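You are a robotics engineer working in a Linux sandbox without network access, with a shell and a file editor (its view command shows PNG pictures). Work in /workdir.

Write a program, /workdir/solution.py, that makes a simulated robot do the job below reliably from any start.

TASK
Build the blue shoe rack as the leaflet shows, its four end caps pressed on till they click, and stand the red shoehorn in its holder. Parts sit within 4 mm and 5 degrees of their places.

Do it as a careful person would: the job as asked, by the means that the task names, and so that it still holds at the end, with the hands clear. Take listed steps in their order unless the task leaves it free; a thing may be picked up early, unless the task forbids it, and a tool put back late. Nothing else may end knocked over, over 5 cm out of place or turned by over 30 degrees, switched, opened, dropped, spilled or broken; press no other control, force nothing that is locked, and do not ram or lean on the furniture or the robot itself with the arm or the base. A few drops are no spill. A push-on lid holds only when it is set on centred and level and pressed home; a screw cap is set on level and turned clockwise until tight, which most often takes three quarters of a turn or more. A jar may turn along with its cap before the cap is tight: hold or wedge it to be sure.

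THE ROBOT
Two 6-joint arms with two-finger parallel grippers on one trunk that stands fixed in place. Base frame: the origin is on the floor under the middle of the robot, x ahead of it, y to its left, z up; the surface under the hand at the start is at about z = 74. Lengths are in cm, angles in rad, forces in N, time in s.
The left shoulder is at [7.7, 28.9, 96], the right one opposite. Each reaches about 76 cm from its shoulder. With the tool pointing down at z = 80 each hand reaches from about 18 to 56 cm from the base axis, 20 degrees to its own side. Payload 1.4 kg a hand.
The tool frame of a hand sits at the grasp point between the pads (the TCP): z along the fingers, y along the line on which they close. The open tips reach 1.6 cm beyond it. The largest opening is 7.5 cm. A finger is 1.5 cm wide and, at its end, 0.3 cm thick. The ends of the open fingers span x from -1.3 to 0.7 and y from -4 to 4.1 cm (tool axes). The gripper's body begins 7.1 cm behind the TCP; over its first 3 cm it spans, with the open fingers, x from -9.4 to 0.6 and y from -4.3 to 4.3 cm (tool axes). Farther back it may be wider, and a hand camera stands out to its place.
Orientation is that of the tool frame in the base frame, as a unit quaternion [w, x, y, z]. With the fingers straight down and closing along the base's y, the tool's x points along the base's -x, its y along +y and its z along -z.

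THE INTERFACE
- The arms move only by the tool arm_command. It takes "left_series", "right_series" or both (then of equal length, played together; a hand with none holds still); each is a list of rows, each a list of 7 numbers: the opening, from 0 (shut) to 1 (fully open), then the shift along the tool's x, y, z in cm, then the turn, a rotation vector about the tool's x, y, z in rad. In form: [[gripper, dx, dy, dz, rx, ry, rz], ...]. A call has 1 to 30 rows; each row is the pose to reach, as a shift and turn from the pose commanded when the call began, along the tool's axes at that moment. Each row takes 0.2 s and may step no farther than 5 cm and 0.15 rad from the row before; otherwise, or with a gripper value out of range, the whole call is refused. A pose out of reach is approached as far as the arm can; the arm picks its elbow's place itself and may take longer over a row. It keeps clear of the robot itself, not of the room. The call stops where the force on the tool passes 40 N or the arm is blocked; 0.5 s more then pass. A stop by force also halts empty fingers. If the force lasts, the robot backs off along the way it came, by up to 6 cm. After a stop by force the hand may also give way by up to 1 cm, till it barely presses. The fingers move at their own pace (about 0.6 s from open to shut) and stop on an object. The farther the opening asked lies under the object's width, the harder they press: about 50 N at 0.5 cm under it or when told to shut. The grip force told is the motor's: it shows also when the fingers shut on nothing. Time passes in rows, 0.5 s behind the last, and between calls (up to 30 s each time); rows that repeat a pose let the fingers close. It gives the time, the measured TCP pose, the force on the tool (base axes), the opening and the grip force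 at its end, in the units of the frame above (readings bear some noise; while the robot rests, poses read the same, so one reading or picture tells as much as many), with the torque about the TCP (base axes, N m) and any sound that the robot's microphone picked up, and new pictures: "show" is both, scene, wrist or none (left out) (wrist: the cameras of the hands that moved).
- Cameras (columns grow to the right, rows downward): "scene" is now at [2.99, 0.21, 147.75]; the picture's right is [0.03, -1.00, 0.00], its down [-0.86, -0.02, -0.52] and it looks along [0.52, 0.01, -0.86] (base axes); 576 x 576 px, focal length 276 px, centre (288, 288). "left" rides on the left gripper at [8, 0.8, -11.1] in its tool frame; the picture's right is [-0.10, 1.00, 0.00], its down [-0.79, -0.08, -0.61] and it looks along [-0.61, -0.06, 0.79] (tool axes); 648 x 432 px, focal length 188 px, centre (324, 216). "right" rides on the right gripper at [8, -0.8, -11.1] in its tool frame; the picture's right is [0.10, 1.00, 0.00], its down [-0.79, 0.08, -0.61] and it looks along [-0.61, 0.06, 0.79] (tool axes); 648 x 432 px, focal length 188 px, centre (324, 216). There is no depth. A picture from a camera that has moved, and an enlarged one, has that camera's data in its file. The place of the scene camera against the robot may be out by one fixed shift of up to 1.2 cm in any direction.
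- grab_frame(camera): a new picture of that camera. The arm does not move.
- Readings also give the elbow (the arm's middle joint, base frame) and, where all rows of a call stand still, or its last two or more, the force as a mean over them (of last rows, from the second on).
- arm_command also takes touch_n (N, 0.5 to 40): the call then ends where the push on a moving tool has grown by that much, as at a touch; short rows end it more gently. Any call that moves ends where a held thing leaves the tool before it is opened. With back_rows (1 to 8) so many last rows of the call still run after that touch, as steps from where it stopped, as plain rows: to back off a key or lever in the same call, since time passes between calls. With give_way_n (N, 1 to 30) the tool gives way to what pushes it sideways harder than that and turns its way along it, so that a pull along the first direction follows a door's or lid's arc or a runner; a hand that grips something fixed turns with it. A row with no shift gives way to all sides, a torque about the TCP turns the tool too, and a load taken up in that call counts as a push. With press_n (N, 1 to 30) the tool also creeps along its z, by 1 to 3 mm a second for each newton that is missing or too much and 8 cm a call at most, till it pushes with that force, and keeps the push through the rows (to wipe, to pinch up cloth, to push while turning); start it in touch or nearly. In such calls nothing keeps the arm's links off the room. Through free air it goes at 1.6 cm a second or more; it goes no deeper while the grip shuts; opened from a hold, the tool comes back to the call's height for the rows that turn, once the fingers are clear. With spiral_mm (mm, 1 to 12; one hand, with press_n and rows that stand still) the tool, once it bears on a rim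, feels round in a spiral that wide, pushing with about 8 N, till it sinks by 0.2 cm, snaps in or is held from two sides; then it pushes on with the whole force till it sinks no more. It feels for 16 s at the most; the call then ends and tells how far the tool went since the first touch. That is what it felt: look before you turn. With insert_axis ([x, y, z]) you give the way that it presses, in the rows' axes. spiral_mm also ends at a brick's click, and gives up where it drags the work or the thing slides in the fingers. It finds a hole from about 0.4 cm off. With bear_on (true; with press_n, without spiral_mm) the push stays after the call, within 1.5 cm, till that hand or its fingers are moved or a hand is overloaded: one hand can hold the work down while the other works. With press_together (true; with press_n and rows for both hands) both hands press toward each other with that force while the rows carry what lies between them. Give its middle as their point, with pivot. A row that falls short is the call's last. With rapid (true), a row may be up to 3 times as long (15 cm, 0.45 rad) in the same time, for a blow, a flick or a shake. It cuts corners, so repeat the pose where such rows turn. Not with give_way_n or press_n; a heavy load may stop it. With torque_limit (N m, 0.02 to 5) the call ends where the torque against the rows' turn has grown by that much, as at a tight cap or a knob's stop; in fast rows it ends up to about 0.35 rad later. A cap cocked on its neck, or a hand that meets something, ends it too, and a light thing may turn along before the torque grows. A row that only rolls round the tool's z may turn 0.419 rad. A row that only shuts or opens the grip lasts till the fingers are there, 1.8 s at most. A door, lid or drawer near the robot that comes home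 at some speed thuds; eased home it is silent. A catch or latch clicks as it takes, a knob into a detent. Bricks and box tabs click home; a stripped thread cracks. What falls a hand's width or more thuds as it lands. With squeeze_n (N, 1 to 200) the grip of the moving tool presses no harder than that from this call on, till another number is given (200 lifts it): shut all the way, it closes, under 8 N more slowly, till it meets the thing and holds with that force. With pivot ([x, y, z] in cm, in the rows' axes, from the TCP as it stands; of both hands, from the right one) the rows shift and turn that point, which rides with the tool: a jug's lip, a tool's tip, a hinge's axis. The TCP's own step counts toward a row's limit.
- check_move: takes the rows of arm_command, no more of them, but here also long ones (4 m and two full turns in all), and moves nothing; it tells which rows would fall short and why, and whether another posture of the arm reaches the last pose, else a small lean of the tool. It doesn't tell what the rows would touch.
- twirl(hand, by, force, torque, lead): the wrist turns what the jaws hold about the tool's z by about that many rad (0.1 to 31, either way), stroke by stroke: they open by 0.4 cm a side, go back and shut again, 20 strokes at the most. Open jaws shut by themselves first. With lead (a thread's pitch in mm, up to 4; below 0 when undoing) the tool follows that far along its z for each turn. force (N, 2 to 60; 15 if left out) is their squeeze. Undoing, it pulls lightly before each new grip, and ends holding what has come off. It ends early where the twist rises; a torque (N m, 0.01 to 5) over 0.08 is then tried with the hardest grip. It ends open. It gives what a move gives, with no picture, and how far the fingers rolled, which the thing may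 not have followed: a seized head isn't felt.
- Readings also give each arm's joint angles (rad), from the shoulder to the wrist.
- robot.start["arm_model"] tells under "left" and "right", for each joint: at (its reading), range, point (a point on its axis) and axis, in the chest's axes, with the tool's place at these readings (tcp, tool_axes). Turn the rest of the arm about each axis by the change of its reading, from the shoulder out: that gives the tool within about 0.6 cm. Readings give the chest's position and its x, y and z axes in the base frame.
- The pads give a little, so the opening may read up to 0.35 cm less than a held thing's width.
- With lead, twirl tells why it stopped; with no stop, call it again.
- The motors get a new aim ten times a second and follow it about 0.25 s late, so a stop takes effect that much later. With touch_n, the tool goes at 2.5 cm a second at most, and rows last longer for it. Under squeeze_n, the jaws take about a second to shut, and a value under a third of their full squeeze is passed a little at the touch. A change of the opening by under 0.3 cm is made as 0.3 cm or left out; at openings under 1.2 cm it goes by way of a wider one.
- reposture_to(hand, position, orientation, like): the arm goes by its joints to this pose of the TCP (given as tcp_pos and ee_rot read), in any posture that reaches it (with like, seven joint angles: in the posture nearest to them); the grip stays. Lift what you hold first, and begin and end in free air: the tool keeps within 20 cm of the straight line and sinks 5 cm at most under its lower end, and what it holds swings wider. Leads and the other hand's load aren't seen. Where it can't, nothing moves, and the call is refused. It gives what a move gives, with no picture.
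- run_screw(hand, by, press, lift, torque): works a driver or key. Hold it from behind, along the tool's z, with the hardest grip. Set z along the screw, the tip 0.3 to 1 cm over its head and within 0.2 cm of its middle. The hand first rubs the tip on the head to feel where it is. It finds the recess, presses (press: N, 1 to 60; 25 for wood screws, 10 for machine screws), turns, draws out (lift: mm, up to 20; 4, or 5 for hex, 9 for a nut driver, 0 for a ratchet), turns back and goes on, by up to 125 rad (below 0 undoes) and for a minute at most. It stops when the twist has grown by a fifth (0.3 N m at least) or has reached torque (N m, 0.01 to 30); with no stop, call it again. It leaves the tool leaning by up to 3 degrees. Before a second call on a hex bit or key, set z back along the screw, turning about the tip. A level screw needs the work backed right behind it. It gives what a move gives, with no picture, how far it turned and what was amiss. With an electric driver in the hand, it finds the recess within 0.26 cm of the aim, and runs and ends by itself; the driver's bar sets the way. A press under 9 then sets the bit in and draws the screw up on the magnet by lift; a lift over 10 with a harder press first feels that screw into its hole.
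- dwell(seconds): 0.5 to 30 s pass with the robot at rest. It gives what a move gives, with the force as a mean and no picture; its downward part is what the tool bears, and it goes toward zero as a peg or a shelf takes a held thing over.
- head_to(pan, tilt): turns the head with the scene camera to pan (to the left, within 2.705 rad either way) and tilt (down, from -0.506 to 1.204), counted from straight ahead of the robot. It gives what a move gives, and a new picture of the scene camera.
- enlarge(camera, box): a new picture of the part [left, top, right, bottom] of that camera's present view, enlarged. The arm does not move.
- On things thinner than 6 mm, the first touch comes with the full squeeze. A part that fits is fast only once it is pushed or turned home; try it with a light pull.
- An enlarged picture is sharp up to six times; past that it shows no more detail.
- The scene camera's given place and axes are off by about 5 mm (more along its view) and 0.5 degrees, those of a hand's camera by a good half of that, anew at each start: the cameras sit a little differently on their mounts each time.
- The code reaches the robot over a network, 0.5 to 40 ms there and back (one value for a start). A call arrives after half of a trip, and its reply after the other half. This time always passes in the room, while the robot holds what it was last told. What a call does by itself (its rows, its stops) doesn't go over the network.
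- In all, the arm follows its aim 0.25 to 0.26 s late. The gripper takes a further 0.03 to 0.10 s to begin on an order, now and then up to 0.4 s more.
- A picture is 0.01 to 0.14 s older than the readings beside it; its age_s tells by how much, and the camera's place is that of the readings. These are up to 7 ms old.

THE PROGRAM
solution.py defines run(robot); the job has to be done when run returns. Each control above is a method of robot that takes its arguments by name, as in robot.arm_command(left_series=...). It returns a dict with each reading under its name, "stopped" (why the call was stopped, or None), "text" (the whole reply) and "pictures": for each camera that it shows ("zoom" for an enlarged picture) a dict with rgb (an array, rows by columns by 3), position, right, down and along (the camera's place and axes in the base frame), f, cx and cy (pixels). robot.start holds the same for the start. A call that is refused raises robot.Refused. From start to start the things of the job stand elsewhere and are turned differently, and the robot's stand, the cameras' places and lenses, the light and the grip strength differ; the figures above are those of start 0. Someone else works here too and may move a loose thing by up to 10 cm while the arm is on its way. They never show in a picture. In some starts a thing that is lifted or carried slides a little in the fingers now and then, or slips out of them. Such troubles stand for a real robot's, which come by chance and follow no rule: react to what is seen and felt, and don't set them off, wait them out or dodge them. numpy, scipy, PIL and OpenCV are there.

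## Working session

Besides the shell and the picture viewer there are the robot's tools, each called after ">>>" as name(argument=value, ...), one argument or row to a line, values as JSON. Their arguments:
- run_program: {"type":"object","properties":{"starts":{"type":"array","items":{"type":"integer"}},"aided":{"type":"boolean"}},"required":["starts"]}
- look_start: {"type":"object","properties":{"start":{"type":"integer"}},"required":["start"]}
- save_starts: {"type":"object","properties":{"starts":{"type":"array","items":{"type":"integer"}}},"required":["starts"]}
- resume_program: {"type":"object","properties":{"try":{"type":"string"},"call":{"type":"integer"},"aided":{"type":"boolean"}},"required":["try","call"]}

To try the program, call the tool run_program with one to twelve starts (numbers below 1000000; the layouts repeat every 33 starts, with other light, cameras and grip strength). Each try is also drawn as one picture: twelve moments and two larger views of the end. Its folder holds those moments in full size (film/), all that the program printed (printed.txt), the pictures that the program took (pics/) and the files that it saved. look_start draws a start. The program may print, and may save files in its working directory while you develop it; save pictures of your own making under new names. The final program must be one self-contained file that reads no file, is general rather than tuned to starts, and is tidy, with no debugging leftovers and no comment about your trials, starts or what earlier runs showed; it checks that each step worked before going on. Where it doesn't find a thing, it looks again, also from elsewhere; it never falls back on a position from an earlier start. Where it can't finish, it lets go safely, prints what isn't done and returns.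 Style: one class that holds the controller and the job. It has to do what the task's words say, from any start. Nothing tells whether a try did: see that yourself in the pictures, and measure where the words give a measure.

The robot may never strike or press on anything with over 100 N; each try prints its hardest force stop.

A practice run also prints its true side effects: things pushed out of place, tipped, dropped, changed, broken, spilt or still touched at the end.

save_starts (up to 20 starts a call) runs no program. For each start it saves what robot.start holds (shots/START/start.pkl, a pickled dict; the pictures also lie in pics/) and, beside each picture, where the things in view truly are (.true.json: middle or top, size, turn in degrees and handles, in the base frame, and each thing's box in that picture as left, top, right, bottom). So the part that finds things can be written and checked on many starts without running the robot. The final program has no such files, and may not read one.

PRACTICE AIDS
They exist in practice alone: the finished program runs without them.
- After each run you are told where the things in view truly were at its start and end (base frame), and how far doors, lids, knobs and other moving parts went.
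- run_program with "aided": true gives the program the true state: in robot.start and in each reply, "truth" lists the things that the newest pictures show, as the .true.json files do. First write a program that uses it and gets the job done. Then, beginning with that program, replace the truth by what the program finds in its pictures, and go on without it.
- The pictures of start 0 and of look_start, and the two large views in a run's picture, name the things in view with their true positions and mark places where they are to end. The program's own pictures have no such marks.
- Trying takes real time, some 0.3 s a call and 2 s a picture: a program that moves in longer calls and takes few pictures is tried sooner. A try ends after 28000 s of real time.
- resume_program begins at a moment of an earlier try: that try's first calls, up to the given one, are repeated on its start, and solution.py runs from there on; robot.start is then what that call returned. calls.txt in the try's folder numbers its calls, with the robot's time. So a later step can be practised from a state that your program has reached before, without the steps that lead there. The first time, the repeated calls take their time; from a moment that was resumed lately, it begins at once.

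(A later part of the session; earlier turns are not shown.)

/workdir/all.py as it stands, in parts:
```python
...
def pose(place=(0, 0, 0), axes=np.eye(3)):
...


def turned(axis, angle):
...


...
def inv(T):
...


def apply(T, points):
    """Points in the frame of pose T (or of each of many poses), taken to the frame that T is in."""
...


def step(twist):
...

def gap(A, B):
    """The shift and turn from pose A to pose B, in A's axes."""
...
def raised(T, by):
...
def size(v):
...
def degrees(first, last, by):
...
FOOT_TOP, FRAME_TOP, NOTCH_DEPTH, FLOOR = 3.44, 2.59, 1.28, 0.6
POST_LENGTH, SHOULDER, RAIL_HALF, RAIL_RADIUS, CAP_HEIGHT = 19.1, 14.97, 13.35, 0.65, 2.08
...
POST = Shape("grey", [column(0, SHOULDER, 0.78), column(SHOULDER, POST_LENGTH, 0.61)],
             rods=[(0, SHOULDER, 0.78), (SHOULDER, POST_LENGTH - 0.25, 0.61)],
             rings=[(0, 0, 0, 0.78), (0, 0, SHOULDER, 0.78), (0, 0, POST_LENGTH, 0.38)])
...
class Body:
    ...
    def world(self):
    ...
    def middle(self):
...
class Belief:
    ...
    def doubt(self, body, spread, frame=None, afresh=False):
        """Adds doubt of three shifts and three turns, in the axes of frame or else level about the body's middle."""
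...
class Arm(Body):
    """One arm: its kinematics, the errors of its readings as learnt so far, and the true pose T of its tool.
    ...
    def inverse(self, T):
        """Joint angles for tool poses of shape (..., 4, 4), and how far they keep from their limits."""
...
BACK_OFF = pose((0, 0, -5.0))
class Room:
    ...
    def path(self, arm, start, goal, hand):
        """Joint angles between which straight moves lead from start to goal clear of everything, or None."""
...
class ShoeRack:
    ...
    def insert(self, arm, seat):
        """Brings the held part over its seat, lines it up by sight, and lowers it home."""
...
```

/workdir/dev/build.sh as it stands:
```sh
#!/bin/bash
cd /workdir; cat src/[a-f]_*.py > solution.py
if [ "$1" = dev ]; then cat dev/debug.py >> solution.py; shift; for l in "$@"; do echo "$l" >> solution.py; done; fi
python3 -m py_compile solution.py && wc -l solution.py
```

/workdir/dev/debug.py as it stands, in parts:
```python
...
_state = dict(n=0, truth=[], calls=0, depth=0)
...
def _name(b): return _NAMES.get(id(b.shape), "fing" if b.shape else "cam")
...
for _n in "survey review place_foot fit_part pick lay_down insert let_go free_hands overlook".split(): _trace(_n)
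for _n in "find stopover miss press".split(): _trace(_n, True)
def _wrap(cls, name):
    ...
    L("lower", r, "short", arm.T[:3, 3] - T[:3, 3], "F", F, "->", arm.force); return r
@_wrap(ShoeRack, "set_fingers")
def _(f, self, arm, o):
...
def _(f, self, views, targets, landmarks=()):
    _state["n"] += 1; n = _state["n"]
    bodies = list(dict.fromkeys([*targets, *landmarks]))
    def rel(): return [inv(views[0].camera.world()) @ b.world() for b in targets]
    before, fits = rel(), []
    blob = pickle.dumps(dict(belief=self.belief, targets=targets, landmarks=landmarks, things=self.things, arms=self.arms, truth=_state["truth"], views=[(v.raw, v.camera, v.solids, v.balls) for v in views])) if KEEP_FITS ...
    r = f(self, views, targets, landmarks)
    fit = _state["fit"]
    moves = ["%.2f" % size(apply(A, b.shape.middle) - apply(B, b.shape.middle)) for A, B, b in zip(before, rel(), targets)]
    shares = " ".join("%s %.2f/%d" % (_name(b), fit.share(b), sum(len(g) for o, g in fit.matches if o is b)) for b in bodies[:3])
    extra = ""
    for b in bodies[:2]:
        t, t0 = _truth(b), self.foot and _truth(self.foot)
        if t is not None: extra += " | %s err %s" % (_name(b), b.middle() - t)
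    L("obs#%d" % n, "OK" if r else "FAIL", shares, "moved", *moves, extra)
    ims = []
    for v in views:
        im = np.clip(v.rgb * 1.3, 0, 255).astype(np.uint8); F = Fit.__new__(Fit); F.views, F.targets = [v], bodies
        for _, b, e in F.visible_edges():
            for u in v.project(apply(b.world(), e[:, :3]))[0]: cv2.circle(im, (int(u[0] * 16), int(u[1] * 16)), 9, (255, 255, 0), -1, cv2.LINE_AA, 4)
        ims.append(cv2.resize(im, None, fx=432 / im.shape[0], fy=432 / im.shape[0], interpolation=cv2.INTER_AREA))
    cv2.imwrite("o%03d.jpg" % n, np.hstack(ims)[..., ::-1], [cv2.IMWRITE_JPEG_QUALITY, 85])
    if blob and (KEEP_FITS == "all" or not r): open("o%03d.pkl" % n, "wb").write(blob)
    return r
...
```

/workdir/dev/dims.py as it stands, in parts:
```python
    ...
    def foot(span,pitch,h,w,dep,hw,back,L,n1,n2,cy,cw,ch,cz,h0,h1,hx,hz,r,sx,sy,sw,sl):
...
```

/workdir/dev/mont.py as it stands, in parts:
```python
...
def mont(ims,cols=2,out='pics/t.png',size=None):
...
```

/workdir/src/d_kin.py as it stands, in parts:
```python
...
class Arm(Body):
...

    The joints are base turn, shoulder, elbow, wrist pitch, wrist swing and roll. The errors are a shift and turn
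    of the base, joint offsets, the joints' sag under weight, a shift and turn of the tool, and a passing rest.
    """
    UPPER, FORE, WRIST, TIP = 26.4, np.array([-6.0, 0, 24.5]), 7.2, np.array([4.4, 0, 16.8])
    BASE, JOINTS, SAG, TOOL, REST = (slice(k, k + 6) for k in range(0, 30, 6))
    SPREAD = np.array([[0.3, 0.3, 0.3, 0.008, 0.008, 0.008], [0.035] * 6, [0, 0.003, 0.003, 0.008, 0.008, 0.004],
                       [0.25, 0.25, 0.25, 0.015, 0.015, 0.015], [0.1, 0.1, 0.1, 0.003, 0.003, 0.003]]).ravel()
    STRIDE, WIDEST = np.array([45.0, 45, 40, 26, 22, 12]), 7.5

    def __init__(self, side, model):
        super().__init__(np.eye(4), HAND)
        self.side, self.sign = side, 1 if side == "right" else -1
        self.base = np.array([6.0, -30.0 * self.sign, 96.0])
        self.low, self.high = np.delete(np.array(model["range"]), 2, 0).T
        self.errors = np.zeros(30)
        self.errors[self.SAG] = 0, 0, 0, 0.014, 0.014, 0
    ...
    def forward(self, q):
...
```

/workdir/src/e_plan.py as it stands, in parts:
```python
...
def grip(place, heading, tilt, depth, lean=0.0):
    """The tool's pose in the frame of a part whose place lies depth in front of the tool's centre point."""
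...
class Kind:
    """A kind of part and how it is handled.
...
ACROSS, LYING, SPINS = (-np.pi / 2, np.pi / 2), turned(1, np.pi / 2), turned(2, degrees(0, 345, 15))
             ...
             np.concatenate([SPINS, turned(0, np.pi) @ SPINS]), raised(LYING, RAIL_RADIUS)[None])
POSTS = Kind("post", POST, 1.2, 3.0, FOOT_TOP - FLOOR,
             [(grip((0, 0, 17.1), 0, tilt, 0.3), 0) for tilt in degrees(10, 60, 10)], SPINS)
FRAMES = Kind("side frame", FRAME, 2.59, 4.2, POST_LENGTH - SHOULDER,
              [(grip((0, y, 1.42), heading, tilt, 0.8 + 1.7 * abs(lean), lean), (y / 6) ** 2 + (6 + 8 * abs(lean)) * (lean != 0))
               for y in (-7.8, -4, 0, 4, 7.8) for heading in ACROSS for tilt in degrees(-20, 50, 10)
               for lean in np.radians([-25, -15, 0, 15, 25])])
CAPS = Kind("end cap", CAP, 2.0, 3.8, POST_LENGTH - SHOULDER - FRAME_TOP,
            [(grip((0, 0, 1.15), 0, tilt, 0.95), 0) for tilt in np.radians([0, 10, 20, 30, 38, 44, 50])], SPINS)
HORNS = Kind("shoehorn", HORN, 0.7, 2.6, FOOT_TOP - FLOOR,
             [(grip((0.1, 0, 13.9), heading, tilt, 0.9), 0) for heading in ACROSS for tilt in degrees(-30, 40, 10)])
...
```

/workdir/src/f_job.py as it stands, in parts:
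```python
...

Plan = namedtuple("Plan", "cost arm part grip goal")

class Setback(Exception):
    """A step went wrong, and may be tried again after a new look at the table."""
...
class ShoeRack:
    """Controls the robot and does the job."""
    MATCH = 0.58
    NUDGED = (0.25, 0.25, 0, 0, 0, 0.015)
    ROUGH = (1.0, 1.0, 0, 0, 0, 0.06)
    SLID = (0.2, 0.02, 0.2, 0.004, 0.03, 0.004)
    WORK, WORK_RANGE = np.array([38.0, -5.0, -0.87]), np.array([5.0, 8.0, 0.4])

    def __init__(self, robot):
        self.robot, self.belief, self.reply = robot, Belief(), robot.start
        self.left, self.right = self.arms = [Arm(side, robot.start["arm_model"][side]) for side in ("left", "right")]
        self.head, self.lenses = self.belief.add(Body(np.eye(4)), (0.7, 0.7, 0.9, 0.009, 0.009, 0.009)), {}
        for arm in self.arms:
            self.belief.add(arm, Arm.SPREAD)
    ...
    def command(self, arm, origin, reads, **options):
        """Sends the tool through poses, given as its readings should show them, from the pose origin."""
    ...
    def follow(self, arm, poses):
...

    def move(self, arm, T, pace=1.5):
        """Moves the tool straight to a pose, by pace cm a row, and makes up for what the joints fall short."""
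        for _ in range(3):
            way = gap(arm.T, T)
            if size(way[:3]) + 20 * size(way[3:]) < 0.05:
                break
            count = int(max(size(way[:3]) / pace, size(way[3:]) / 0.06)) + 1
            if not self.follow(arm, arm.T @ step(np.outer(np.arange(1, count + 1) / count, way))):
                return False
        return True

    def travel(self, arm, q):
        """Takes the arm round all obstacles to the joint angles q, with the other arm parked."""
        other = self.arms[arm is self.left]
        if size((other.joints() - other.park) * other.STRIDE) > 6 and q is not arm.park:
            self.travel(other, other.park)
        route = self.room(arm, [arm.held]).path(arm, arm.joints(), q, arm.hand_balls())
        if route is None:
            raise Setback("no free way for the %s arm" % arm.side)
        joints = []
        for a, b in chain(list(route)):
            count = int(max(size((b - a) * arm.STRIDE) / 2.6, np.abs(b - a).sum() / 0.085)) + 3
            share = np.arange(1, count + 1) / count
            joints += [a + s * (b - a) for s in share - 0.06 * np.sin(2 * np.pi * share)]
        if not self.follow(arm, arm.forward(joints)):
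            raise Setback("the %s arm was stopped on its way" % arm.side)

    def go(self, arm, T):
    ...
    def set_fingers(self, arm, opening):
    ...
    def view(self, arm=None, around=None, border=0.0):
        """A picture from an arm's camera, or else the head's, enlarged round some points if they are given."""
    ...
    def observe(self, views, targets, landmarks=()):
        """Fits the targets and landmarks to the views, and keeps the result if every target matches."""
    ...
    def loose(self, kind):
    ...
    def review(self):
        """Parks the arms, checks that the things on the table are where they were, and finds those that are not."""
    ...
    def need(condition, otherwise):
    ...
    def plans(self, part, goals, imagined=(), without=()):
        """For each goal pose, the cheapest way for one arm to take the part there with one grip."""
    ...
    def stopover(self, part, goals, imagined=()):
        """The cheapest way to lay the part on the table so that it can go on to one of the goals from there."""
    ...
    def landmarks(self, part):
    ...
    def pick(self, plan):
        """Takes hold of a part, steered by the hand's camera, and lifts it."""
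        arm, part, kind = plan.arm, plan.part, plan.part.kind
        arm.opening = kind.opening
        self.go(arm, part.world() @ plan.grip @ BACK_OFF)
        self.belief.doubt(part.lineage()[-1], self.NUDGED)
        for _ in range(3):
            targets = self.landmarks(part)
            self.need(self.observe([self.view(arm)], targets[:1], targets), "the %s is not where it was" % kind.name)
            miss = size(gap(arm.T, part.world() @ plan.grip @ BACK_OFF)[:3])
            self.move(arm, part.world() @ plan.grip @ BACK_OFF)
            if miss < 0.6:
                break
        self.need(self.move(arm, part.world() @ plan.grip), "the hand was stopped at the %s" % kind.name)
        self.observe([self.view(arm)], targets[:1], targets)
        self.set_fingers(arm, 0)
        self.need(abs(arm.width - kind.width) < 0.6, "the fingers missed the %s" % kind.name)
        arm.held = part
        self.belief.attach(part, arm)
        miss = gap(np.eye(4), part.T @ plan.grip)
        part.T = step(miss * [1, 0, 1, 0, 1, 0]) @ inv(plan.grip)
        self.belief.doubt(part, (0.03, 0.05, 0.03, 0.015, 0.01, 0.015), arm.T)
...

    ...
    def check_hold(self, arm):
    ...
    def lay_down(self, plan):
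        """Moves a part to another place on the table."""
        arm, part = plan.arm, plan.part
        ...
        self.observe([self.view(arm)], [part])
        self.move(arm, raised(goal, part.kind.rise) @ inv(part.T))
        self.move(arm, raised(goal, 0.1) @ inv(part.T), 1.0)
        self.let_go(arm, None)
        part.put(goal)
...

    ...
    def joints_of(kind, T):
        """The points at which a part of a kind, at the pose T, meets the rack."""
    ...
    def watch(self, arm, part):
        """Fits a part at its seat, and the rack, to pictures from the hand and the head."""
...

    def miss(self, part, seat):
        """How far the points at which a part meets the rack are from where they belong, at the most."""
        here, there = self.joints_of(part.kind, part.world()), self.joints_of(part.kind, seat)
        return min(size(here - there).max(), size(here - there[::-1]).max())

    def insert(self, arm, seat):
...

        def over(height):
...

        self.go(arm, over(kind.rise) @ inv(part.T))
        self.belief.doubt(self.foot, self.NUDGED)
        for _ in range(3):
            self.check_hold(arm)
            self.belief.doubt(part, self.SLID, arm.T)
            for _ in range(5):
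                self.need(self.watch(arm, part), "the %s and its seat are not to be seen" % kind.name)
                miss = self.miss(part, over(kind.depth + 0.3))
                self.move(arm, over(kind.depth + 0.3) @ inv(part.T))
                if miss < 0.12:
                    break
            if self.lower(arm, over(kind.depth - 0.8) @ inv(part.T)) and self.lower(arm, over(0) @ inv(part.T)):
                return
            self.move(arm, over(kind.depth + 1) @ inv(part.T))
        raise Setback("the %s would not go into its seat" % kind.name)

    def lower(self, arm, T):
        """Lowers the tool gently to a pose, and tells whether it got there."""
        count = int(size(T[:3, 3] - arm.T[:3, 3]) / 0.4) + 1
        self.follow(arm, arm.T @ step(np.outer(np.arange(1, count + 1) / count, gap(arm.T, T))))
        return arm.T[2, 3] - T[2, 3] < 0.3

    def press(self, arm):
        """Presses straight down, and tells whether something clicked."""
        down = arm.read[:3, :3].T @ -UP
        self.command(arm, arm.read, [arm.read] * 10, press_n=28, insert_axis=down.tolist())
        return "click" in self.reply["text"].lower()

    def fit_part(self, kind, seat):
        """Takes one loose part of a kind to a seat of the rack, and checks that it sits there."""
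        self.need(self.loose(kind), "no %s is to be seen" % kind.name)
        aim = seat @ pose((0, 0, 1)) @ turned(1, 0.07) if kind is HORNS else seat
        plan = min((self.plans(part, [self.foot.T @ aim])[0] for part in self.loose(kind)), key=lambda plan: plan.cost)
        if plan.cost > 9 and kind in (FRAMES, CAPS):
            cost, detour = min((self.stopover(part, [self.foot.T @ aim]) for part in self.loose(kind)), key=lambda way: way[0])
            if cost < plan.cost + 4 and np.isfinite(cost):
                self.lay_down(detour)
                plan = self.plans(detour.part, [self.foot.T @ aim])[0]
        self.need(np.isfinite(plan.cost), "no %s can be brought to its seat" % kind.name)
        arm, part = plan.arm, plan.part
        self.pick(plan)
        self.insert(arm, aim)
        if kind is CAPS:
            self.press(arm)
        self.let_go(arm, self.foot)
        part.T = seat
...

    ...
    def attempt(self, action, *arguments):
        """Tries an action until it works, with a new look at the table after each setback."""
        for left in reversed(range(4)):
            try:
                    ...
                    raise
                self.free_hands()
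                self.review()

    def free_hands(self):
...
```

```bash
cd /workdir && cat > dev/x1q.py <<'EOF'
exec(open('dev/vis.py').read())
L=pickle.load(open(sys.argv[1],'rb'))
S=pickle.load(open('shots/0/start.pkl','rb'))
for side in ('left','right'):
    arm=Arm(side,S['arm_model'][side])
    for tag in dict.fromkeys(l[1] for l in L):
        R=[l for l in L if l[0]==side and l[1]==tag]; C=np.array([l[2] for l in R]); M=np.array([l[4] for l in R])
        e=np.c_[M[:,:3,3]-C[:,:3,3],Rotation.from_matrix(M[:,:3,:3]@C[:,:3,:3].transpose(0,2,1)).as_rotvec()*17]
        dq=(np.array([l[3] for l in R])-arm.inverse(C)[0])*1000
        print(side,tag,'mean',e.mean(0).round(2),'sd',e.std(0).round(2),'dq sd',dq.std(0).round(1))
        if tag in sys.argv[2:]: print((e[:,:3].T*100).round().astype(int)); print(dq.T.round().astype(int))
EOF
python3 dev/x1q.py runs/013_start8/x.pkl z
```

```text
left z mean [-0.1   0.09  0.09  0.07  0.07 -0.02] sd [0.06 0.06 0.06 0.02 0.04 0.  ] dq sd [0.7 1.3 2.3 2.9 0.  0.9]
[[  0  -2   0  -2 -11 -12 -10 -18 -17 -13 -19 -15 -15 -12 -14 -12  -8  -6  -6 -11]
 [  0  -1  -1  -1  13  12   5  14  15  11  15  10  10   8  13  11   7   8   8  18]
 [  0  -1   3   6   1   9  11   7   5   7   6   9  19  14  11  12  17  10  20  11]]
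[[ 1  1  1  1  1  1  1  1  1  1  1  1  1  1  1  1  1 -1 -1 -1]
 [-1  2  1  2  1  0 -1 -2 -1  0 -1 -2 -4  0 -1  0 -2  0 -1 -1]
 [ 0 -3 -6 -7 -2 -4 -6 -1 -3  0  1  1 -1 -3 -1 -3 -4 -5 -7 -2]
 [ 0  4  5  8  8 11 10 11 12 10  9  9 12 11  9 10 10  9 12 11]
 [ 1  1  1  1  1  1  1  1  1  1  1  1  1  1  1  1  1  1  1  1]
 [ 1  1  1  1 -1 -1 -1 -1 -1 -1 -1 -1 -1 -1 -1 -1 -1 -1 -1 -2]]
left up mean [-0.15  0.06 -0.42  0.1   0.12 -0.07] sd [0.05 0.04 0.08 0.01 0.01 0.02] dq sd [0.5 3.2 4.2 2.6 0.  0. ]
left rep mean [-0.13  0.06  0.14  0.08  0.07 -0.07] sd [0.04 0.03 0.03 0.02 0.03 0.02] dq sd [0.5 1.6 3.2 1.9 0.  0.8]
left dither mean [-0.11  0.2  -0.21  0.22  0.05 -0.23] sd [0.07 0.05 0.07 0.04 0.04 0.03] dq sd [0.7 0.7 2.8 1.4 0.3 1.4]
left fast mean [-0.06  0.16 -0.14  0.19  0.05 -0.24] sd [0.1  0.06 0.1  0.04 0.04 0.03] dq sd [0.5 2.  5.2 2.2 0.5 2.1]
left plain mean [-0.12  0.16 -0.21  0.24  0.11 -0.2 ] sd [0.08 0.06 0.12 0.05 0.06 0.05] dq sd [1.  4.5 3.8 4.4 0.  2.5]
right z mean [-0.19 -0.27 -0.08 -0.11  0.13 -0.02] sd [0.06 0.09 0.09 0.04 0.05 0.02] dq sd [1.1 2.  3.2 2.6 0.  0. ]
[[  0  -6 -22 -21 -17 -26 -24 -19 -20 -17 -24 -24 -18 -23 -16 -23 -17 -21 -16 -22]
 [  0  -6 -26 -25 -29 -32 -29 -33 -30 -26 -32 -32 -23 -29 -28 -25 -31 -31 -33 -37]
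 [  0   0 -25 -14 -11 -24 -20 -13  -5  -9 -24 -14  -6  -5   3   2   1   0   0  -5]]
[[ 0 -2 -2 -2 -4 -2 -2 -4 -2 -2 -2 -2 -2 -2 -4 -2 -4 -4 -4 -4]
 [ 0 -1 -1 -1 -1 -2 -2 -2 -2 -3 -3 -3 -4 -4 -5 -5 -5 -6 -6 -7]
 [-1 -2  8  4  3  8  8  6  1  4 11  7  4  5  3  5  4  5  5  9]
 [ 2  5  7 10 12  9  8  9 13 10  5  9  7  9 12 10 10 10  9  7]
 [ 0  0  0  0  0  0  0  0  0  0  0  0  0  0  0  0  0  0  0  0]
 [ 0  0  0  0  0  0  0  0  0  0  0  0  0  0  0  0  0  0  0  0]]
right up mean [ 0.06 -0.13 -0.35 -0.02  0.03 -0.02] sd [0.06 0.07 0.07 0.03 0.03 0.02] dq sd [1.1 1.  3.1 1.9 0.  0. ]
right rep mean [-0.21 -0.34 -0.21 -0.15  0.2  -0.02] sd [0.04 0.04 0.09 0.02 0.02 0.03] dq sd [0.8 1.  3.7 2.7 0.4 0. ]
right dither mean [-0.06 -0.21 -0.24 -0.11  0.11 -0.11] sd [0.05 0.05 0.06 0.03 0.04 0.02] dq sd [1.3 1.1 3.1 1.4 1.4 1. ]
right fast mean [-0.07 -0.24 -0.24 -0.1   0.1  -0.08] sd [0.09 0.07 0.12 0.04 0.06 0.04] dq sd [0.7 1.9 5.2 1.7 1.3 2. ]
right plain mean [-0.02 -0.22 -0.32 -0.11  0.1  -0.07] sd [0.11 0.09 0.19 0.09 0.11 0.04] dq sd [1.  3.5 3.4 7.3 1.  3. ]
```

```bash
cd /workdir
python3 - <<'EOF'
s=open('src/f_job.py').read()
a=s.index("    def move(self, arm, T, pace=1.5):"); b=s.index("    def travel(self")
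s=s[:a]+'''    def move(self, arm, T, pace=1.5):
        """Moves the tool straight to a pose, by pace cm a row."""
        way = gap(arm.T, T)
        count = int(max(size(way[:3]) / pace, size(way[3:]) / 0.06)) + 1
        return self.follow(arm, arm.T @ step(np.outer(np.arange(1, count + 1) / count, way)))

    def settle(self, arm, T, within, points=((0, 0, 0),)):
        """Brings the tool to a pose exactly, so that some points of its frame miss their places by less than within.

        Friction makes each joint trail its command. It trails by the same amount each time it arrives from the
        same side, so the tool comes from above with every joint, as it does when it goes on downward.
        """
        q, above = arm.inverse(np.array([T, raised(T, 1.3)]))[0]
        back = np.sign(above - q + 0.003) * np.maximum(np.abs(above - q), arm.PLAY)
        if size(gap(arm.T, T)[:3]) > 3:
            self.move(arm, raised(T, 1.0))
        for _ in range(4):
            self.follow(arm, arm.forward([above, *(q + share * back for share in (1, 1, 0.7, 0.4, 0.15, 0))]))
            if size((apply(arm.T, points) - apply(T, points)) * [1, 1, 0.4]).max() < within:
                break

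'''+s[b:]
a=s.index("        for _ in range(3):\n            targets = self.landmarks(part)"); b=s.index("        self.set_fingers(arm, 0)")
s=s[:a]+'''        targets = self.landmarks(part)
        for _ in range(3):
            self.need(self.observe([self.view(arm)], targets[:1], targets), "the %s is not where it was" % kind.name)
            miss = size(gap(arm.T, part.world() @ plan.grip @ BACK_OFF)[:3])
            self.settle(arm, part.world() @ plan.grip @ BACK_OFF, 0.2)
            if miss < 1:
                break
        self.need(self.move(arm, raised(part.world() @ plan.grip, 0.15)), "the hand was stopped at the %s" % kind.name)
        self.observe([self.view(arm)], targets[:1], targets)
        if size(gap(arm.T, part.world() @ plan.grip)[:3]) > 0.22:
            self.settle(arm, part.world() @ plan.grip, 0.15)
'''+s[b:]
s=s.replace('''        self.move(arm, raised(goal, part.kind.rise) @ inv(part.T))
        self.move(arm, raised(goal, 0.1) @ inv(part.T), 1.0)
''','''        self.move(arm, raised(goal, 1.2) @ inv(part.T))
        self.move(arm, raised(goal, 0.05) @ inv(part.T), 0.5)
''')
a=s.index("        self.go(arm, over(kind.rise) @ inv(part.T))"); b=s.index("    def press(self")
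s=s[:a]+'''        self.go(arm, over(kind.rise) @ inv(part.T))
        self.belief.doubt(self.foot, self.NUDGED)
        for _ in range(3):
            self.check_hold(arm)
            self.belief.doubt(part, self.SLID, arm.T)
            for _ in range(4):
                self.need(self.watch(arm, part), "the %s and its seat are not to be seen" % kind.name)
                miss = self.miss(part, over(kind.depth + 0.4), 0.3)
                if miss > 0.07:
                    self.settle(arm, over(kind.depth + 0.4) @ inv(part.T), 0.07, self.joints_of(kind, part.T))
                if miss < 0.25:
                    break
            entered = self.lower(arm, over(kind.depth - 1.2) @ inv(part.T))
            if not entered:
                self.press(arm, 10, spiral_mm=3)
                entered = arm.T[2, 3] < (over(kind.depth - 0.6) @ inv(part.T))[2, 3]
            if entered and self.lower(arm, over(0) @ inv(part.T)):
                return
            self.move(arm, over(kind.depth + 1.5) @ inv(part.T))
        raise Setback("the %s would not go into its seat" % kind.name)

    def lower(self, arm, T):
        """Lowers the tool gently to the height of a pose, and tells whether it got there."""
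        self.move(arm, raised(arm.T, T[2, 3] - arm.T[2, 3]), 0.4)
        return arm.T[2, 3] - T[2, 3] < 0.6

'''+s[b:]
s=s.replace('''    def press(self, arm):''','''    def press(self, arm, force, **options):''').replace("press_n=28, insert_axis=down.tolist())","press_n=force, insert_axis=down.tolist(), **options)").replace("self.press(arm)\n","self.press(arm, 28)\n")
s=s.replace('''    def miss(self, part, seat):''','''    def miss(self, part, seat, upward=1.0):''').replace("return min(size(here - there).max(), size(here - there[::-1]).max())","return min(size((here - ends) * [1, 1, upward]).max() for ends in (there, there[::-1]))")
open('src/f_job.py','w').write(s)
s=open('src/d_kin.py').read()
s=s.replace("    STRIDE, WIDEST =","    PLAY = np.array([0.008, 0.012, 0.016, 0.028, 0.025, 0.025])\n    STRIDE, WIDEST =")
open('src/d_kin.py','w').write(s)
s=open('dev/debug.py').read()
s=s.replace('''for _n in "find stopover miss press".split()''','''for _n in "find stopover press".split()''')
s=s.replace('''@_wrap(ShoeRack, "set_fingers")''','''@_wrap(ShoeRack, "miss")
def _(f, self, part, seat, *a):
    r = f(self, part, seat, *a); L("miss %.2f" % r, (self.joints_of(part.kind, part.world()) - self.joints_of(part.kind, seat)).ravel()); return r
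@_wrap(ShoeRack, "settle")
def _(f, self, arm, T, within, points=((0, 0, 0),)):
    c = _state["calls"]; r = f(self, arm, T, within, points); L("settle x%d" % (_state["calls"] - c), (apply(arm.T, points) - apply(T, points)).ravel()); return r
@_wrap(ShoeRack, "set_fingers")''')
s=s.replace('''        if t is not None: extra += " | %s err %s" % (_name(b), b.middle() - t)
''','''        if t is not None and b is not self.foot: extra += " | %s err %s" % (_name(b), b.middle() - t - (0 if t0 is None else (self.foot.middle() - t0) * [1, 1, 0]))
''')
open('dev/debug.py','w').write(s)
EOF
dev/build.sh dev
```

```text
1592 solution.py
```

>>> run_program(
  starts=[8],
  aided=true,
)

```text
start 8: the program ran to its end; ended at 701 s after 410 calls; force stops 0; side effects: rack post is still touched; picture: runs/014_start8/film.png
truly, at the start (base frame, cm): blue rack foot middle [55.9, 8.8, 75.8], turned -88.0 degrees; steel rail middle [49.0, 52.3, 76.0], turned -5.0 degrees; steel rail middle [48.7, 49.2, 76.0], turned -5.0 degrees; steel rail middle [48.5, 46.1, 76.0], turned -5.0 degrees; steel rail middle [48.2, 43.0, 76.0], turned -5.0 degrees; steel rail middle [48.0, 40.0, 76.0], turned -5.0 degrees; steel rail middle [47.7, 36.9, 76.0], turned -5.0 degrees; steel rail middle [47.5, 33.8, 76.0], turned -5.0 degrees; steel rail middle [47.2, 30.7, 76.0], turned -5.0 degrees; grey rack post middle [59.2, -25.6, 84.1], turned -85.0 degrees; grey rack post middle [63.9, -25.2, 84.1], turned -85.0 degrees; grey rack post middle [68.5, -24.7, 84.1], turned -85.0 degrees; grey rack post middle [73.2, -24.3, 84.1], turned -85.0 degrees; blue side frame middle [50.2, -10.7, 75.3], turned -88.0 degrees; blue side frame middle [50.9, -15.6, 75.3], turned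 92.0 degrees; red shoehorn middle [54.6, -26.5, 82.1], turned -85.0 degrees
truly, at the end (base frame, cm): blue rack foot middle [38.8, 4.0, 75.8], turned -57.0 degrees; steel rail middle [49.0, 52.3, 76.0], turned -5.0 degrees; steel rail middle [36.6, 3.7, 76.9], turned -57.0 degrees; steel rail middle [43.4, 8.0, 76.9], turned -57.0 degrees; steel rail middle [39.9, 6.0, 76.9], turned -57.0 degrees; steel rail middle [33.3, 1.5, 76.9], turned -57.0 degrees; steel rail middle [47.7, 36.9, 76.0], turned -5.0 degrees; steel rail middle [47.5, 33.8, 76.0], turned -5.0 degrees; steel rail middle [47.2, 30.7, 76.0], turned -5.0 degrees; grey rack post middle [48.5, 16.4, 76.5], turned -42.0 degrees; grey rack post middle [44.5, 18.6, 76.8], turned -84.0 degrees; grey rack post middle [44.2, 26.7, 78.4], turned -52.0 degrees; grey rack post middle [38.8, 21.7, 88.7], turned -59.0 degrees; blue side frame middle [25.6, -28.2, 75.3], turned 179.0 degrees; blue side frame middle [50.9, -15.6, 75.3], turned 92.0 degrees; red shoehorn middle [54.6, -26.5, 82.1], turned -85.0 degrees
Setback: the foot is not where it was
Setback: the post and its seat are not to be seen
Setback: the post and its seat are not to be seen
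Setback: the post and its seat are not to be seen
Setback: the post and its seat are not to be seen
Not finished: the post and its seat are not to be seen
```

```bash
cd /workdir; f=runs/014_start8/log.txt; grep -n -B3 -A3 "the foot is not" $f | cut -c1-170; n=$(grep -n "fit_part rail" $f | sed -n 3p | cut -d: -f1); sed -n "$n,+75p" $f | cut -c4-170
```

```text
53-   14   pick Plan(1.3 right FOOT@(48.1 -3.9 76.5|h3 t20 l0) ->(38.0 5.0 74.0|-57)) c52
54-   14    path right 2 to (46.4 -4.0 81.2|h3 t20 l0) gaps [2.5  2.09]
55-   14    obs#20 FAIL FOOT 0.13/1163 moved 0.00 
56:   14    !! Setback the foot is not where it was
57:   14   !! Setback the foot is not where it was
58:   14  !! Setback the foot is not where it was
59-   14 free_hands  c57
60-   14 review  c57
61-   14  path right 2 to (36.0 -31.0 114.0|h0 t54 l0) gaps [2.5 2.5]
28 fit_part rail (0.0 -2.0 2.8|0) c152
28  pick Plan(0.1 left RAIL@(47.8 49.7 76.6|h-4 t0 l0) ->(36.2 3.8 76.8|-56)) c152
28   path left 2 to (47.8 49.7 81.6|h-4 t0 l0) gaps [2.5 2.5]
28   obs#47 OK TRAY 0.89/630 moved 0.16 
28   settle x1 [-0.16  0.02 -0.01]
28   obs#48 OK TRAY 0.90/461 moved 0.04 
28   settle x1 [ 0.02 -0.02 -0.06]
28   fingers 0 -> 1.19 F [-8.4 -4.   1.8]
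28  insert left (0.0 -2.0 2.8|0) c161
28   path left 3 to (36.2 3.8 80.6|h-56 t0 l0) gaps [1.84 2.  ]
30   obs#49 OK FOOT 0.81/1399 RAIL 0.93/225 moved 0.13  | RAIL err [ 0.05 -0.07 -0.1 ]
30   miss 1.12 [-0.79 -0.09  2.61 -0.34  0.2   2.2 ]
30   settle x2 [-0.06 -0.01  0.04  0.03  0.06 -0.05]
31   obs#50 OK FOOT 0.81/1318 RAIL 0.93/238 moved 0.16  | RAIL err [ 0.08 -0.1  -0.09]
31   miss 0.24 [-0.21 -0.12  0.06 -0.07 -0.03 -0.02]
31   settle x4 [-0.   -0.02  0.03  0.04  0.   -0.01]
31   lower True short [ 0.01 -0.06  0.06] F [-2.5  1.5  1.3] -> [-1.4 -0.2  1.9]
31   lower True short [ 0.05 -0.03  0.05] F [-1.4 -0.2  1.9] -> [-0.5 -0.5  4.1]
31  let_go left FOOT(37.8 5.0 74.0|-56) c178
31   fingers 2.3 -> 2.29 F [-0.7 -0.1  2.2]
32  obs#51 OK FOOT 0.80/1428 RAIL 0.94/360 moved 0.12  | RAIL err [-0.01  0.02 -0.08]
32  miss 0.07 [ 0.01  0.06 -0.02 -0.06  0.02  0.03]
32 fit_part rail (0.0 -6.0 2.8|0) c183
33  pick Plan(0.1 left RAIL@(47.3 40.3 76.6|h-4 t0 l0) ->(32.8 1.6 76.8|-56)) c183
33   path left 2 to (47.3 40.3 81.6|h-4 t0 l-0) gaps [2.5 2.5]
33   obs#52 OK TRAY 0.71/748 moved 0.13 
33   settle x2 [0.04 0.02 0.08]
33   obs#53 OK TRAY 0.78/490 moved 0.03 
33   fingers 0 -> 1.19 F [-2.1 -0.5  3.2]
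33  insert left (0.0 -6.0 2.8|0) c192
33   path left 4 to (32.9 1.5 80.8|h-56 t0 l-0) gaps [2. 2.]
35   obs#54 OK FOOT 0.85/1193 RAIL 0.95/225 moved 0.14  | RAIL err [ 0.06 -0.08 -0.09]
35   miss 0.79 [-0.4   0.14  2.22 -0.04  0.38  2.03]
35   settle x3 [ 0.01 -0.01  0.11  0.01 -0.01 -0.04]
36   obs#55 OK FOOT 0.86/1139 RAIL 0.95/237 moved 0.16  | RAIL err [ 0.02 -0.09 -0.03]
36   miss 0.20 [-0.1  -0.17  0.13 -0.04 -0.13  0.02]
36   settle x2 [ 0.01  0.04 -0.12 -0.06 -0.02  0.04]
36   lower True short [ 0.04 -0.06  0.13] F [-5.   4.4  0.6] -> [-0.4  0.2  2.3]
36   lower True short [ 0.06 -0.07  0.05] F [-0.4  0.2  2.3] -> [ 2.1 -1.9  6.3]
36  let_go left FOOT(37.8 4.9 74.0|-56) c208
36   fingers 2.3 -> 2.29 F [0.  0.1 2.4]
37  obs#56 OK FOOT 0.81/1261 RAIL 0.95/359 moved 0.08  | RAIL err [-0.03  0.02 -0.06]
37  miss 0.08 [-0.02  0.06  0.04 -0.01  0.07  0.01]
37 fit_part post (-13.5 9.8 0.6|0) c213
37  pick Plan(2.1 right POST@(58.8 -25.4 91.9|h51 t50 l-0) ->(38.5 21.6 74.6|-56)) c213
37   path left 2 to (36.0 31.0 114.0|h-0 t54 l-0) gaps [2.5 2.5]
37   path right 2 to (56.4 -28.4 95.1|h51 t50 l-0) gaps [2.5  2.39]
38   obs#57 OK POST 0.94/139 STAND 0.85/165 moved 0.24  | POST err [ 0.38  0.2  -0.08]
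38   settle x2 [-0.11  0.02  0.07]
38   obs#58 OK POST 0.95/137 STAND 0.91/137 moved 0.28  | POST err [ 0.31  0.29 -0.07]
38   settle x2 [-0.02  0.03 -0.07]
38   fingers 0 -> 1.06 F [-7.9  1.5  0.7]
38  insert right (-13.5 9.8 0.6|0) c228
38   path right 3 to (38.4 21.6 96.6|h34 t50 l0) gaps [2.07 2.  ]
39   obs#59 OK FOOT 0.93/215 POST 0.97/216 moved 0.24 0.17  | POST err [0.31 0.24 0.08]
39   miss 0.72 [-0.31 -0.24  2.01]
39   settle x4 [0.15 0.14 0.16]
40   obs#60 OK FOOT 0.89/217 POST 0.81/215 moved 0.20 0.05  | POST err [0.91 0.59 0.12]
40   miss 0.27 [0.   0.26 0.25]
40   settle x4 [ 0.12 -0.07 -0.09]
41   obs#61 OK FOOT 0.87/236 POST 0.63/196 moved 0.08 0.00  | POST err [1.5  0.95 0.02]
41   miss 0.21 [ 0.17 -0.11 -0.14]
41   settle x4 [ 0.02  0.16 -0.1 ]
41   lower False short [0.4  0.32 1.07] F [4.  7.6 1.8] -> [1.  2.4 5.7]
41    cmd 10 {'press_n': 10, 'insert_axis': [0.7999271450673808, -0.01868208629306503, 0.5998062539154524], 'spiral_mm': 3} lag [ 0.48 -0.38  0.32] F [ 0.4 -5.8  9.8] 
41   press right  => False
43   obs#62 OK FOOT 0.82/640 POST 0.60/218 moved 0.30 0.25  | POST err [ 2.19  1.51 -1.27]
43   miss 4.53 [-3.87 -2.3  -1.85]
43   settle x3 [ 0.02  0.01 -0.15]
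44   obs#63 OK FOOT 0.85/226 POST 0.62/208 moved 0.03 0.18  | POST err [ 2.33  1.49 -0.8 ]
44   miss 0.29 [-0.26 -0.11 -0.17]
44   settle x4 [ 0.01  0.03 -0.06]
45   obs#64 FAIL FOOT 0.91/215 POST 0.56/192 moved 0.00 0.00  | POST err [ 2.3   1.46 -0.69]
45   !! Setback the post and its seat are not to be seen
45  !! Setback the post and its seat are not to be seen
45 free_hands  c272
```

```bash
cd /workdir && cat > dev/o.py <<'EOF'
import sys,cv2,glob,numpy as np
sys.path.insert(0,'/workdir/dev'); from mont import mont
d=glob.glob('/workdir/runs/%s*'%sys.argv[1])[0]
ims=[cv2.imread('%s/o%03d.jpg'%(d,int(n)))[...,::-1] for n in sys.argv[2:]]
w=max(i.shape[1] for i in ims); cols=max(1,min(len(ims),1900//w))
mont(ims,cols,size=min(1,1750/w) if cols==1 else None)
EOF
python3 dev/o.py 014 59 61
```

```text
(no output)
```

View /workdir/pics/t.png

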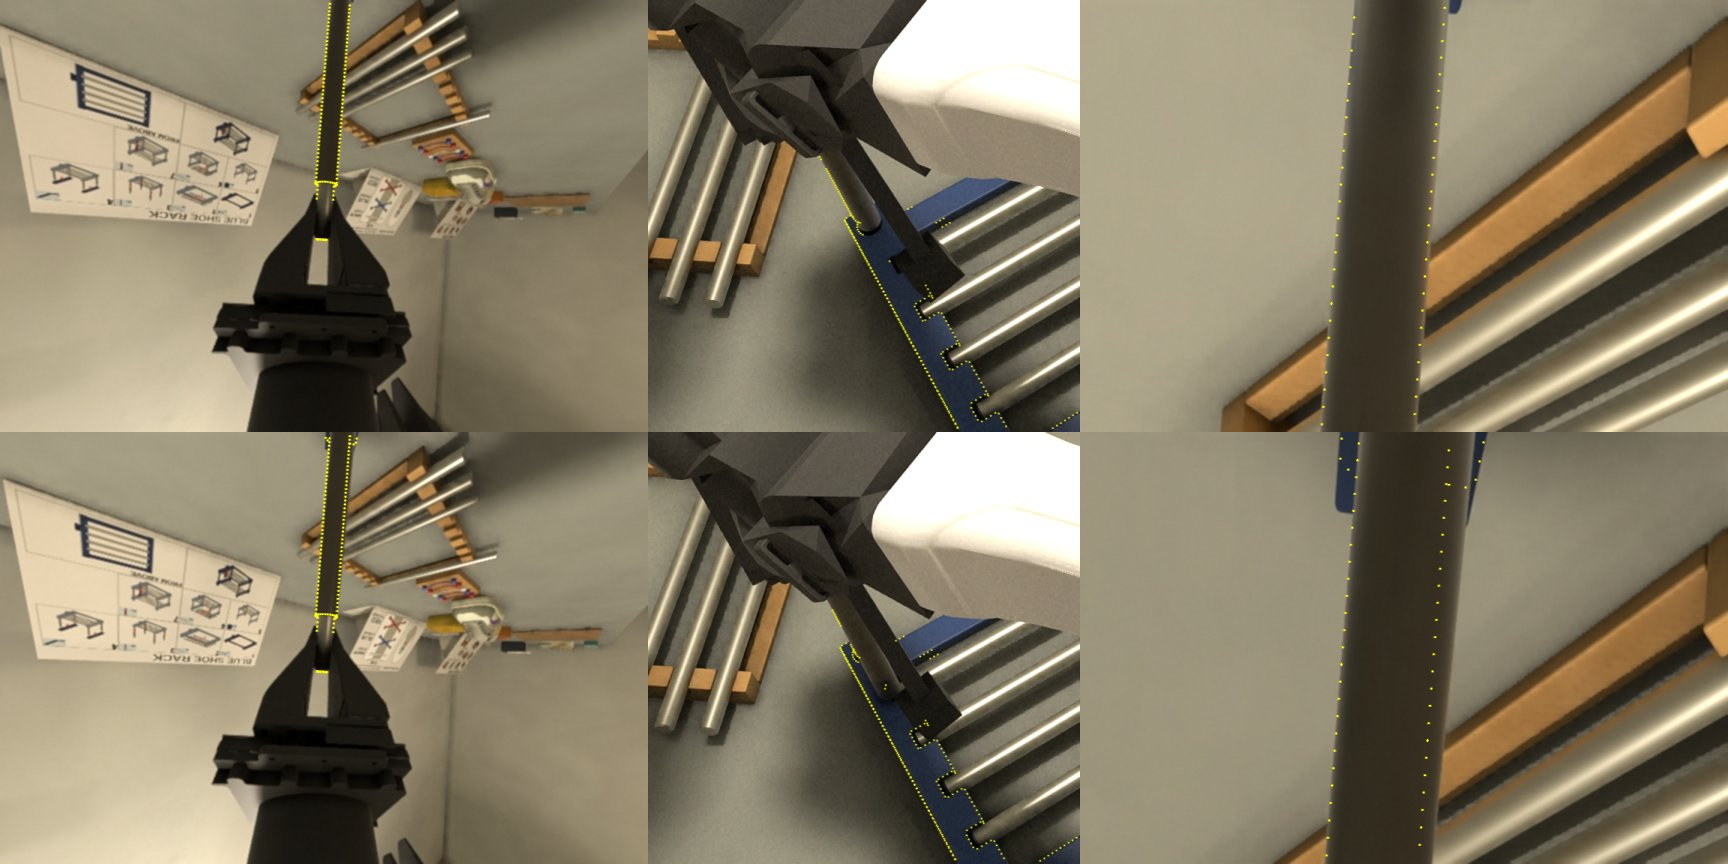

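```bash
cd /workdir && python3 - <<'EOF'
s=open('src/f_job.py').read()
s=s.replace('''        back = np.sign(above - q + 0.003) * np.maximum(np.abs(above - q), arm.PLAY)
''','''        extra = np.sign(above - q + 0.003) * np.maximum(arm.PLAY - np.abs(above - q), 0)
        dip = (apply(T, points) - apply(arm.forward(q + extra), points))[:, 2].max()
        above = above + (above - q) * max(dip, 0) / 1.3
        back = above + extra - q
''')
s=s.replace('''            for _ in range(4):
                self.need(self.watch(arm, part), "the %s and its seat are not to be seen" % kind.name)
''','''            for _ in range(4):
                self.belief.doubt(part, 0.2 * self.SLID, arm.T)
                if not self.watch(arm, part):
                    self.belief.doubt(part, 4 * self.SLID, arm.T)
                    self.need(self.watch(arm, part), "the %s and its seat are not to be seen" % kind.name)
''')
s=s.replace("SLID = (0.2, 0.02, 0.2, 0.004, 0.03, 0.004)","SLID = np.array([0.2, 0.02, 0.2, 0.004, 0.03, 0.004])")
s=s.replace('''    def fit_part(self, kind, seat):
        """Takes one loose part of a kind to a seat of the rack, and checks that it sits there."""
        self.need(self.loose(kind), "no %s is to be seen" % kind.name)
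        aim = seat @ pose((0, 0, 1)) @ turned(1, 0.07) if kind is HORNS else seat
        plan = min((self.plans(part, [self.foot.T @ aim])[0] for part in self.loose(kind)), key=lambda plan: plan.cost)
        if plan.cost > 9 and kind in (FRAMES, CAPS):
            cost, detour = min((self.stopover(part, [self.foot.T @ aim]) for part in self.loose(kind)), key=lambda way: way[0])
            if cost < plan.cost + 4 and np.isfinite(cost):
                self.lay_down(detour)
                plan = self.plans(detour.part, [self.foot.T @ aim])[0]
        self.need(np.isfinite(plan.cost), "no %s can be brought to its seat" % kind.name)
        arm, part = plan.arm, plan.part
        self.pick(plan)
        self.insert(arm, aim)
''','''    def fetch(self, kind, goal):
        """Picks up a loose part of a kind with a grip that suits the goal, by way of the table if need be."""
        parts = [part for part in self.loose(kind) if self.miss(part, goal) < 3] or self.loose(kind)
        self.need(parts, "no %s is to be seen" % kind.name)
        plan = min((self.plans(part, [goal])[0] for part in parts), key=lambda plan: plan.cost)
        if plan.cost > 9 and kind in (FRAMES, CAPS):
            cost, detour = min((self.stopover(part, [goal]) for part in parts), key=lambda way: way[0])
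            if cost < plan.cost + 4 and np.isfinite(cost):
                self.lay_down(detour)
                plan = self.plans(detour.part, [goal])[0]
        self.need(np.isfinite(plan.cost), "no %s can be brought to its seat" % kind.name)
        self.pick(plan)
        return plan.arm

    def fit_part(self, kind, seat):
        """Takes one loose part of a kind to a seat of the rack, and checks that it sits there."""
        aim = seat @ pose((0, 0, 1)) @ turned(1, 0.07) if kind is HORNS else seat
        arm = next((arm for arm in self.arms if arm.held), None) or self.fetch(kind, self.foot.T @ aim)
        part = arm.held
        self.insert(arm, aim)
''')
s=s.replace('''                self.free_hands()
                self.review()''','''                self.review()''').replace("for left in reversed(range(4)):","for left in reversed(range(TRIES)):")
s=s.replace('Plan = namedtuple','TRIES = 2\nPlan = namedtuple')
open('src/f_job.py','w').write(s)
s=open('src/e_plan.py').read()
s=s.replace('''POSTS = Kind("post", POST, 1.2, 3.0, FOOT_TOP - FLOOR,
             [(grip((0, 0, 17.1), 0, tilt, 0.3), 0) for tilt in degrees(10, 60, 10)], SPINS)''','''POSTS = Kind("post", POST, 1.5, 3.3, FOOT_TOP - FLOOR,
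             [(grip((0, 0, z), 0, np.radians(tilt), 0.3), 4 * (z > SHOULDER))
              for z, tilt in ((17.1, 15), (17.1, 30), (13.6, 28), (13.2, 36), (12.4, 44), (11.5, 51), (11, 58))], SPINS)''')
open('src/e_plan.py','w').write(s)
EOF
dev/build.sh dev
```

```text
1605 solution.py
```

>>> run_program(
  starts=[8,4],
  aided=true,
)

```text
start 8: the program ran to its end; ended at 599 s after 344 calls; force stops 0; side effects: rack post is still touched; picture: runs/015_start8/film.png
truly, at the start (base frame, cm): blue rack foot middle [55.9, 8.8, 75.8], turned -88.0 degrees; steel rail middle [49.0, 52.3, 76.0], turned -5.0 degrees; steel rail middle [48.7, 49.2, 76.0], turned -5.0 degrees; steel rail middle [48.5, 46.1, 76.0], turned -5.0 degrees; steel rail middle [48.2, 43.0, 76.0], turned -5.0 degrees; steel rail middle [48.0, 40.0, 76.0], turned -5.0 degrees; steel rail middle [47.7, 36.9, 76.0], turned -5.0 degrees; steel rail middle [47.5, 33.8, 76.0], turned -5.0 degrees; steel rail middle [47.2, 30.7, 76.0], turned -5.0 degrees; grey rack post middle [59.2, -25.6, 84.1], turned -85.0 degrees; grey rack post middle [63.9, -25.2, 84.1], turned -85.0 degrees; grey rack post middle [68.5, -24.7, 84.1], turned -85.0 degrees; grey rack post middle [73.2, -24.3, 84.1], turned -85.0 degrees; blue side frame middle [50.2, -10.7, 75.3], turned -88.0 degrees; blue side frame middle [50.9, -15.6, 75.3], turned 92.0 degrees; red shoehorn middle [54.6, -26.5, 82.1], turned -85.0 degrees
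truly, at the end (base frame, cm): blue rack foot middle [38.9, 3.1, 75.8], turned -54.0 degrees; steel rail middle [49.0, 52.3, 76.0], turned -5.0 degrees; steel rail middle [43.2, 7.4, 76.9], turned -54.0 degrees; steel rail middle [40.1, 5.0, 76.9], turned -55.0 degrees; steel rail middle [36.7, 2.7, 76.9], turned -55.0 degrees; steel rail middle [48.0, 39.9, 76.0], turned -5.0 degrees; steel rail middle [33.5, 0.4, 76.9], turned -54.0 degrees; steel rail middle [47.5, 33.8, 76.0], turned -5.0 degrees; steel rail middle [47.2, 30.7, 76.0], turned -5.0 degrees; grey rack post middle [38.5, 20.6, 84.3], turned -56.0 degrees; grey rack post middle [54.2, -1.4, 84.3], turned -68.0 degrees; grey rack post middle [23.5, 6.9, 88.5], turned -14.0 degrees; grey rack post middle [73.2, -24.3, 84.1], turned -85.0 degrees; blue side frame middle [25.6, -28.2, 75.3], turned 179.0 degrees; blue side frame middle [50.9, -15.6, 75.3], turned 92.0 degrees; red shoehorn middle [54.6, -26.5, 82.1], turned -85.0 degrees
Setback: the post and its seat are not to be seen
Setback: the post and its seat are not to be seen
Not finished: the post and its seat are not to be seen

start 4: the program ran to its end; ended at 426 s after 233 calls; force stops 0; side effects: rack post is still touched; picture: runs/015_start4/film.png
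truly, at the start (base frame, cm): blue rack foot middle [42.8, 6.9, 75.8], turned -95.0 degrees; steel rail middle [43.7, 51.1, 76.0], turned 10.0 degrees; steel rail middle [44.2, 48.1, 76.0], turned 10.0 degrees; steel rail middle [44.7, 45.0, 76.0], turned 10.0 degrees; steel rail middle [45.3, 41.9, 76.0], turned 10.0 degrees; steel rail middle [45.8, 38.9, 76.0], turned 10.0 degrees; steel rail middle [46.3, 35.8, 76.0], turned 10.0 degrees; steel rail middle [46.9, 32.8, 76.0], turned 10.0 degrees; steel rail middle [47.4, 29.7, 76.0], turned 10.0 degrees; grey rack post middle [50.4, -25.6, 84.1], turned -81.0 degrees; grey rack post middle [55.1, -24.9, 84.1], turned -81.0 degrees; grey rack post middle [59.7, -24.2, 84.1], turned -81.0 degrees; grey rack post middle [64.4, -23.5, 84.1], turned -81.0 degrees; blue side frame middle [61.5, -39.2, 75.3], turned -76.0 degrees; blue side frame middle [56.1, -16.7, 75.3], turned 95.0 degrees; red shoehorn middle [45.9, -26.8, 82.1], turned -81.0 degrees
truly, at the end (base frame, cm): blue rack foot middle [37.8, 0.8, 75.8], turned -50.0 degrees; steel rail middle [43.7, 51.0, 76.0], turned 10.0 degrees; steel rail middle [44.2, 48.0, 76.0], turned 10.0 degrees; steel rail middle [38.7, 2.9, 76.9], turned -50.0 degrees; steel rail middle [35.7, 0.2, 76.9], turned -50.0 degrees; steel rail middle [32.6, -2.3, 76.9], turned -50.0 degrees; steel rail middle [46.3, 35.8, 76.0], turned 10.0 degrees; steel rail middle [41.7, 5.4, 76.9], turned -50.0 degrees; steel rail middle [47.4, 29.7, 76.0], turned 10.0 degrees; grey rack post middle [33.6, 16.8, 87.2], turned -73.0 degrees; grey rack post middle [55.1, -24.9, 84.1], turned -81.0 degrees; grey rack post middle [59.7, -24.2, 84.1], turned -81.0 degrees; grey rack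 post middle [64.4, -23.5, 84.1], turned -81.0 degrees; blue side frame middle [61.5, -39.2, 75.3], turned -76.0 degrees; blue side frame middle [56.1, -16.7, 75.3], turned 95.0 degrees; red shoehorn middle [45.9, -26.8, 82.1], turned -81.0 degrees
Not finished: row 1 steps farther than a row can; nothing moved
```

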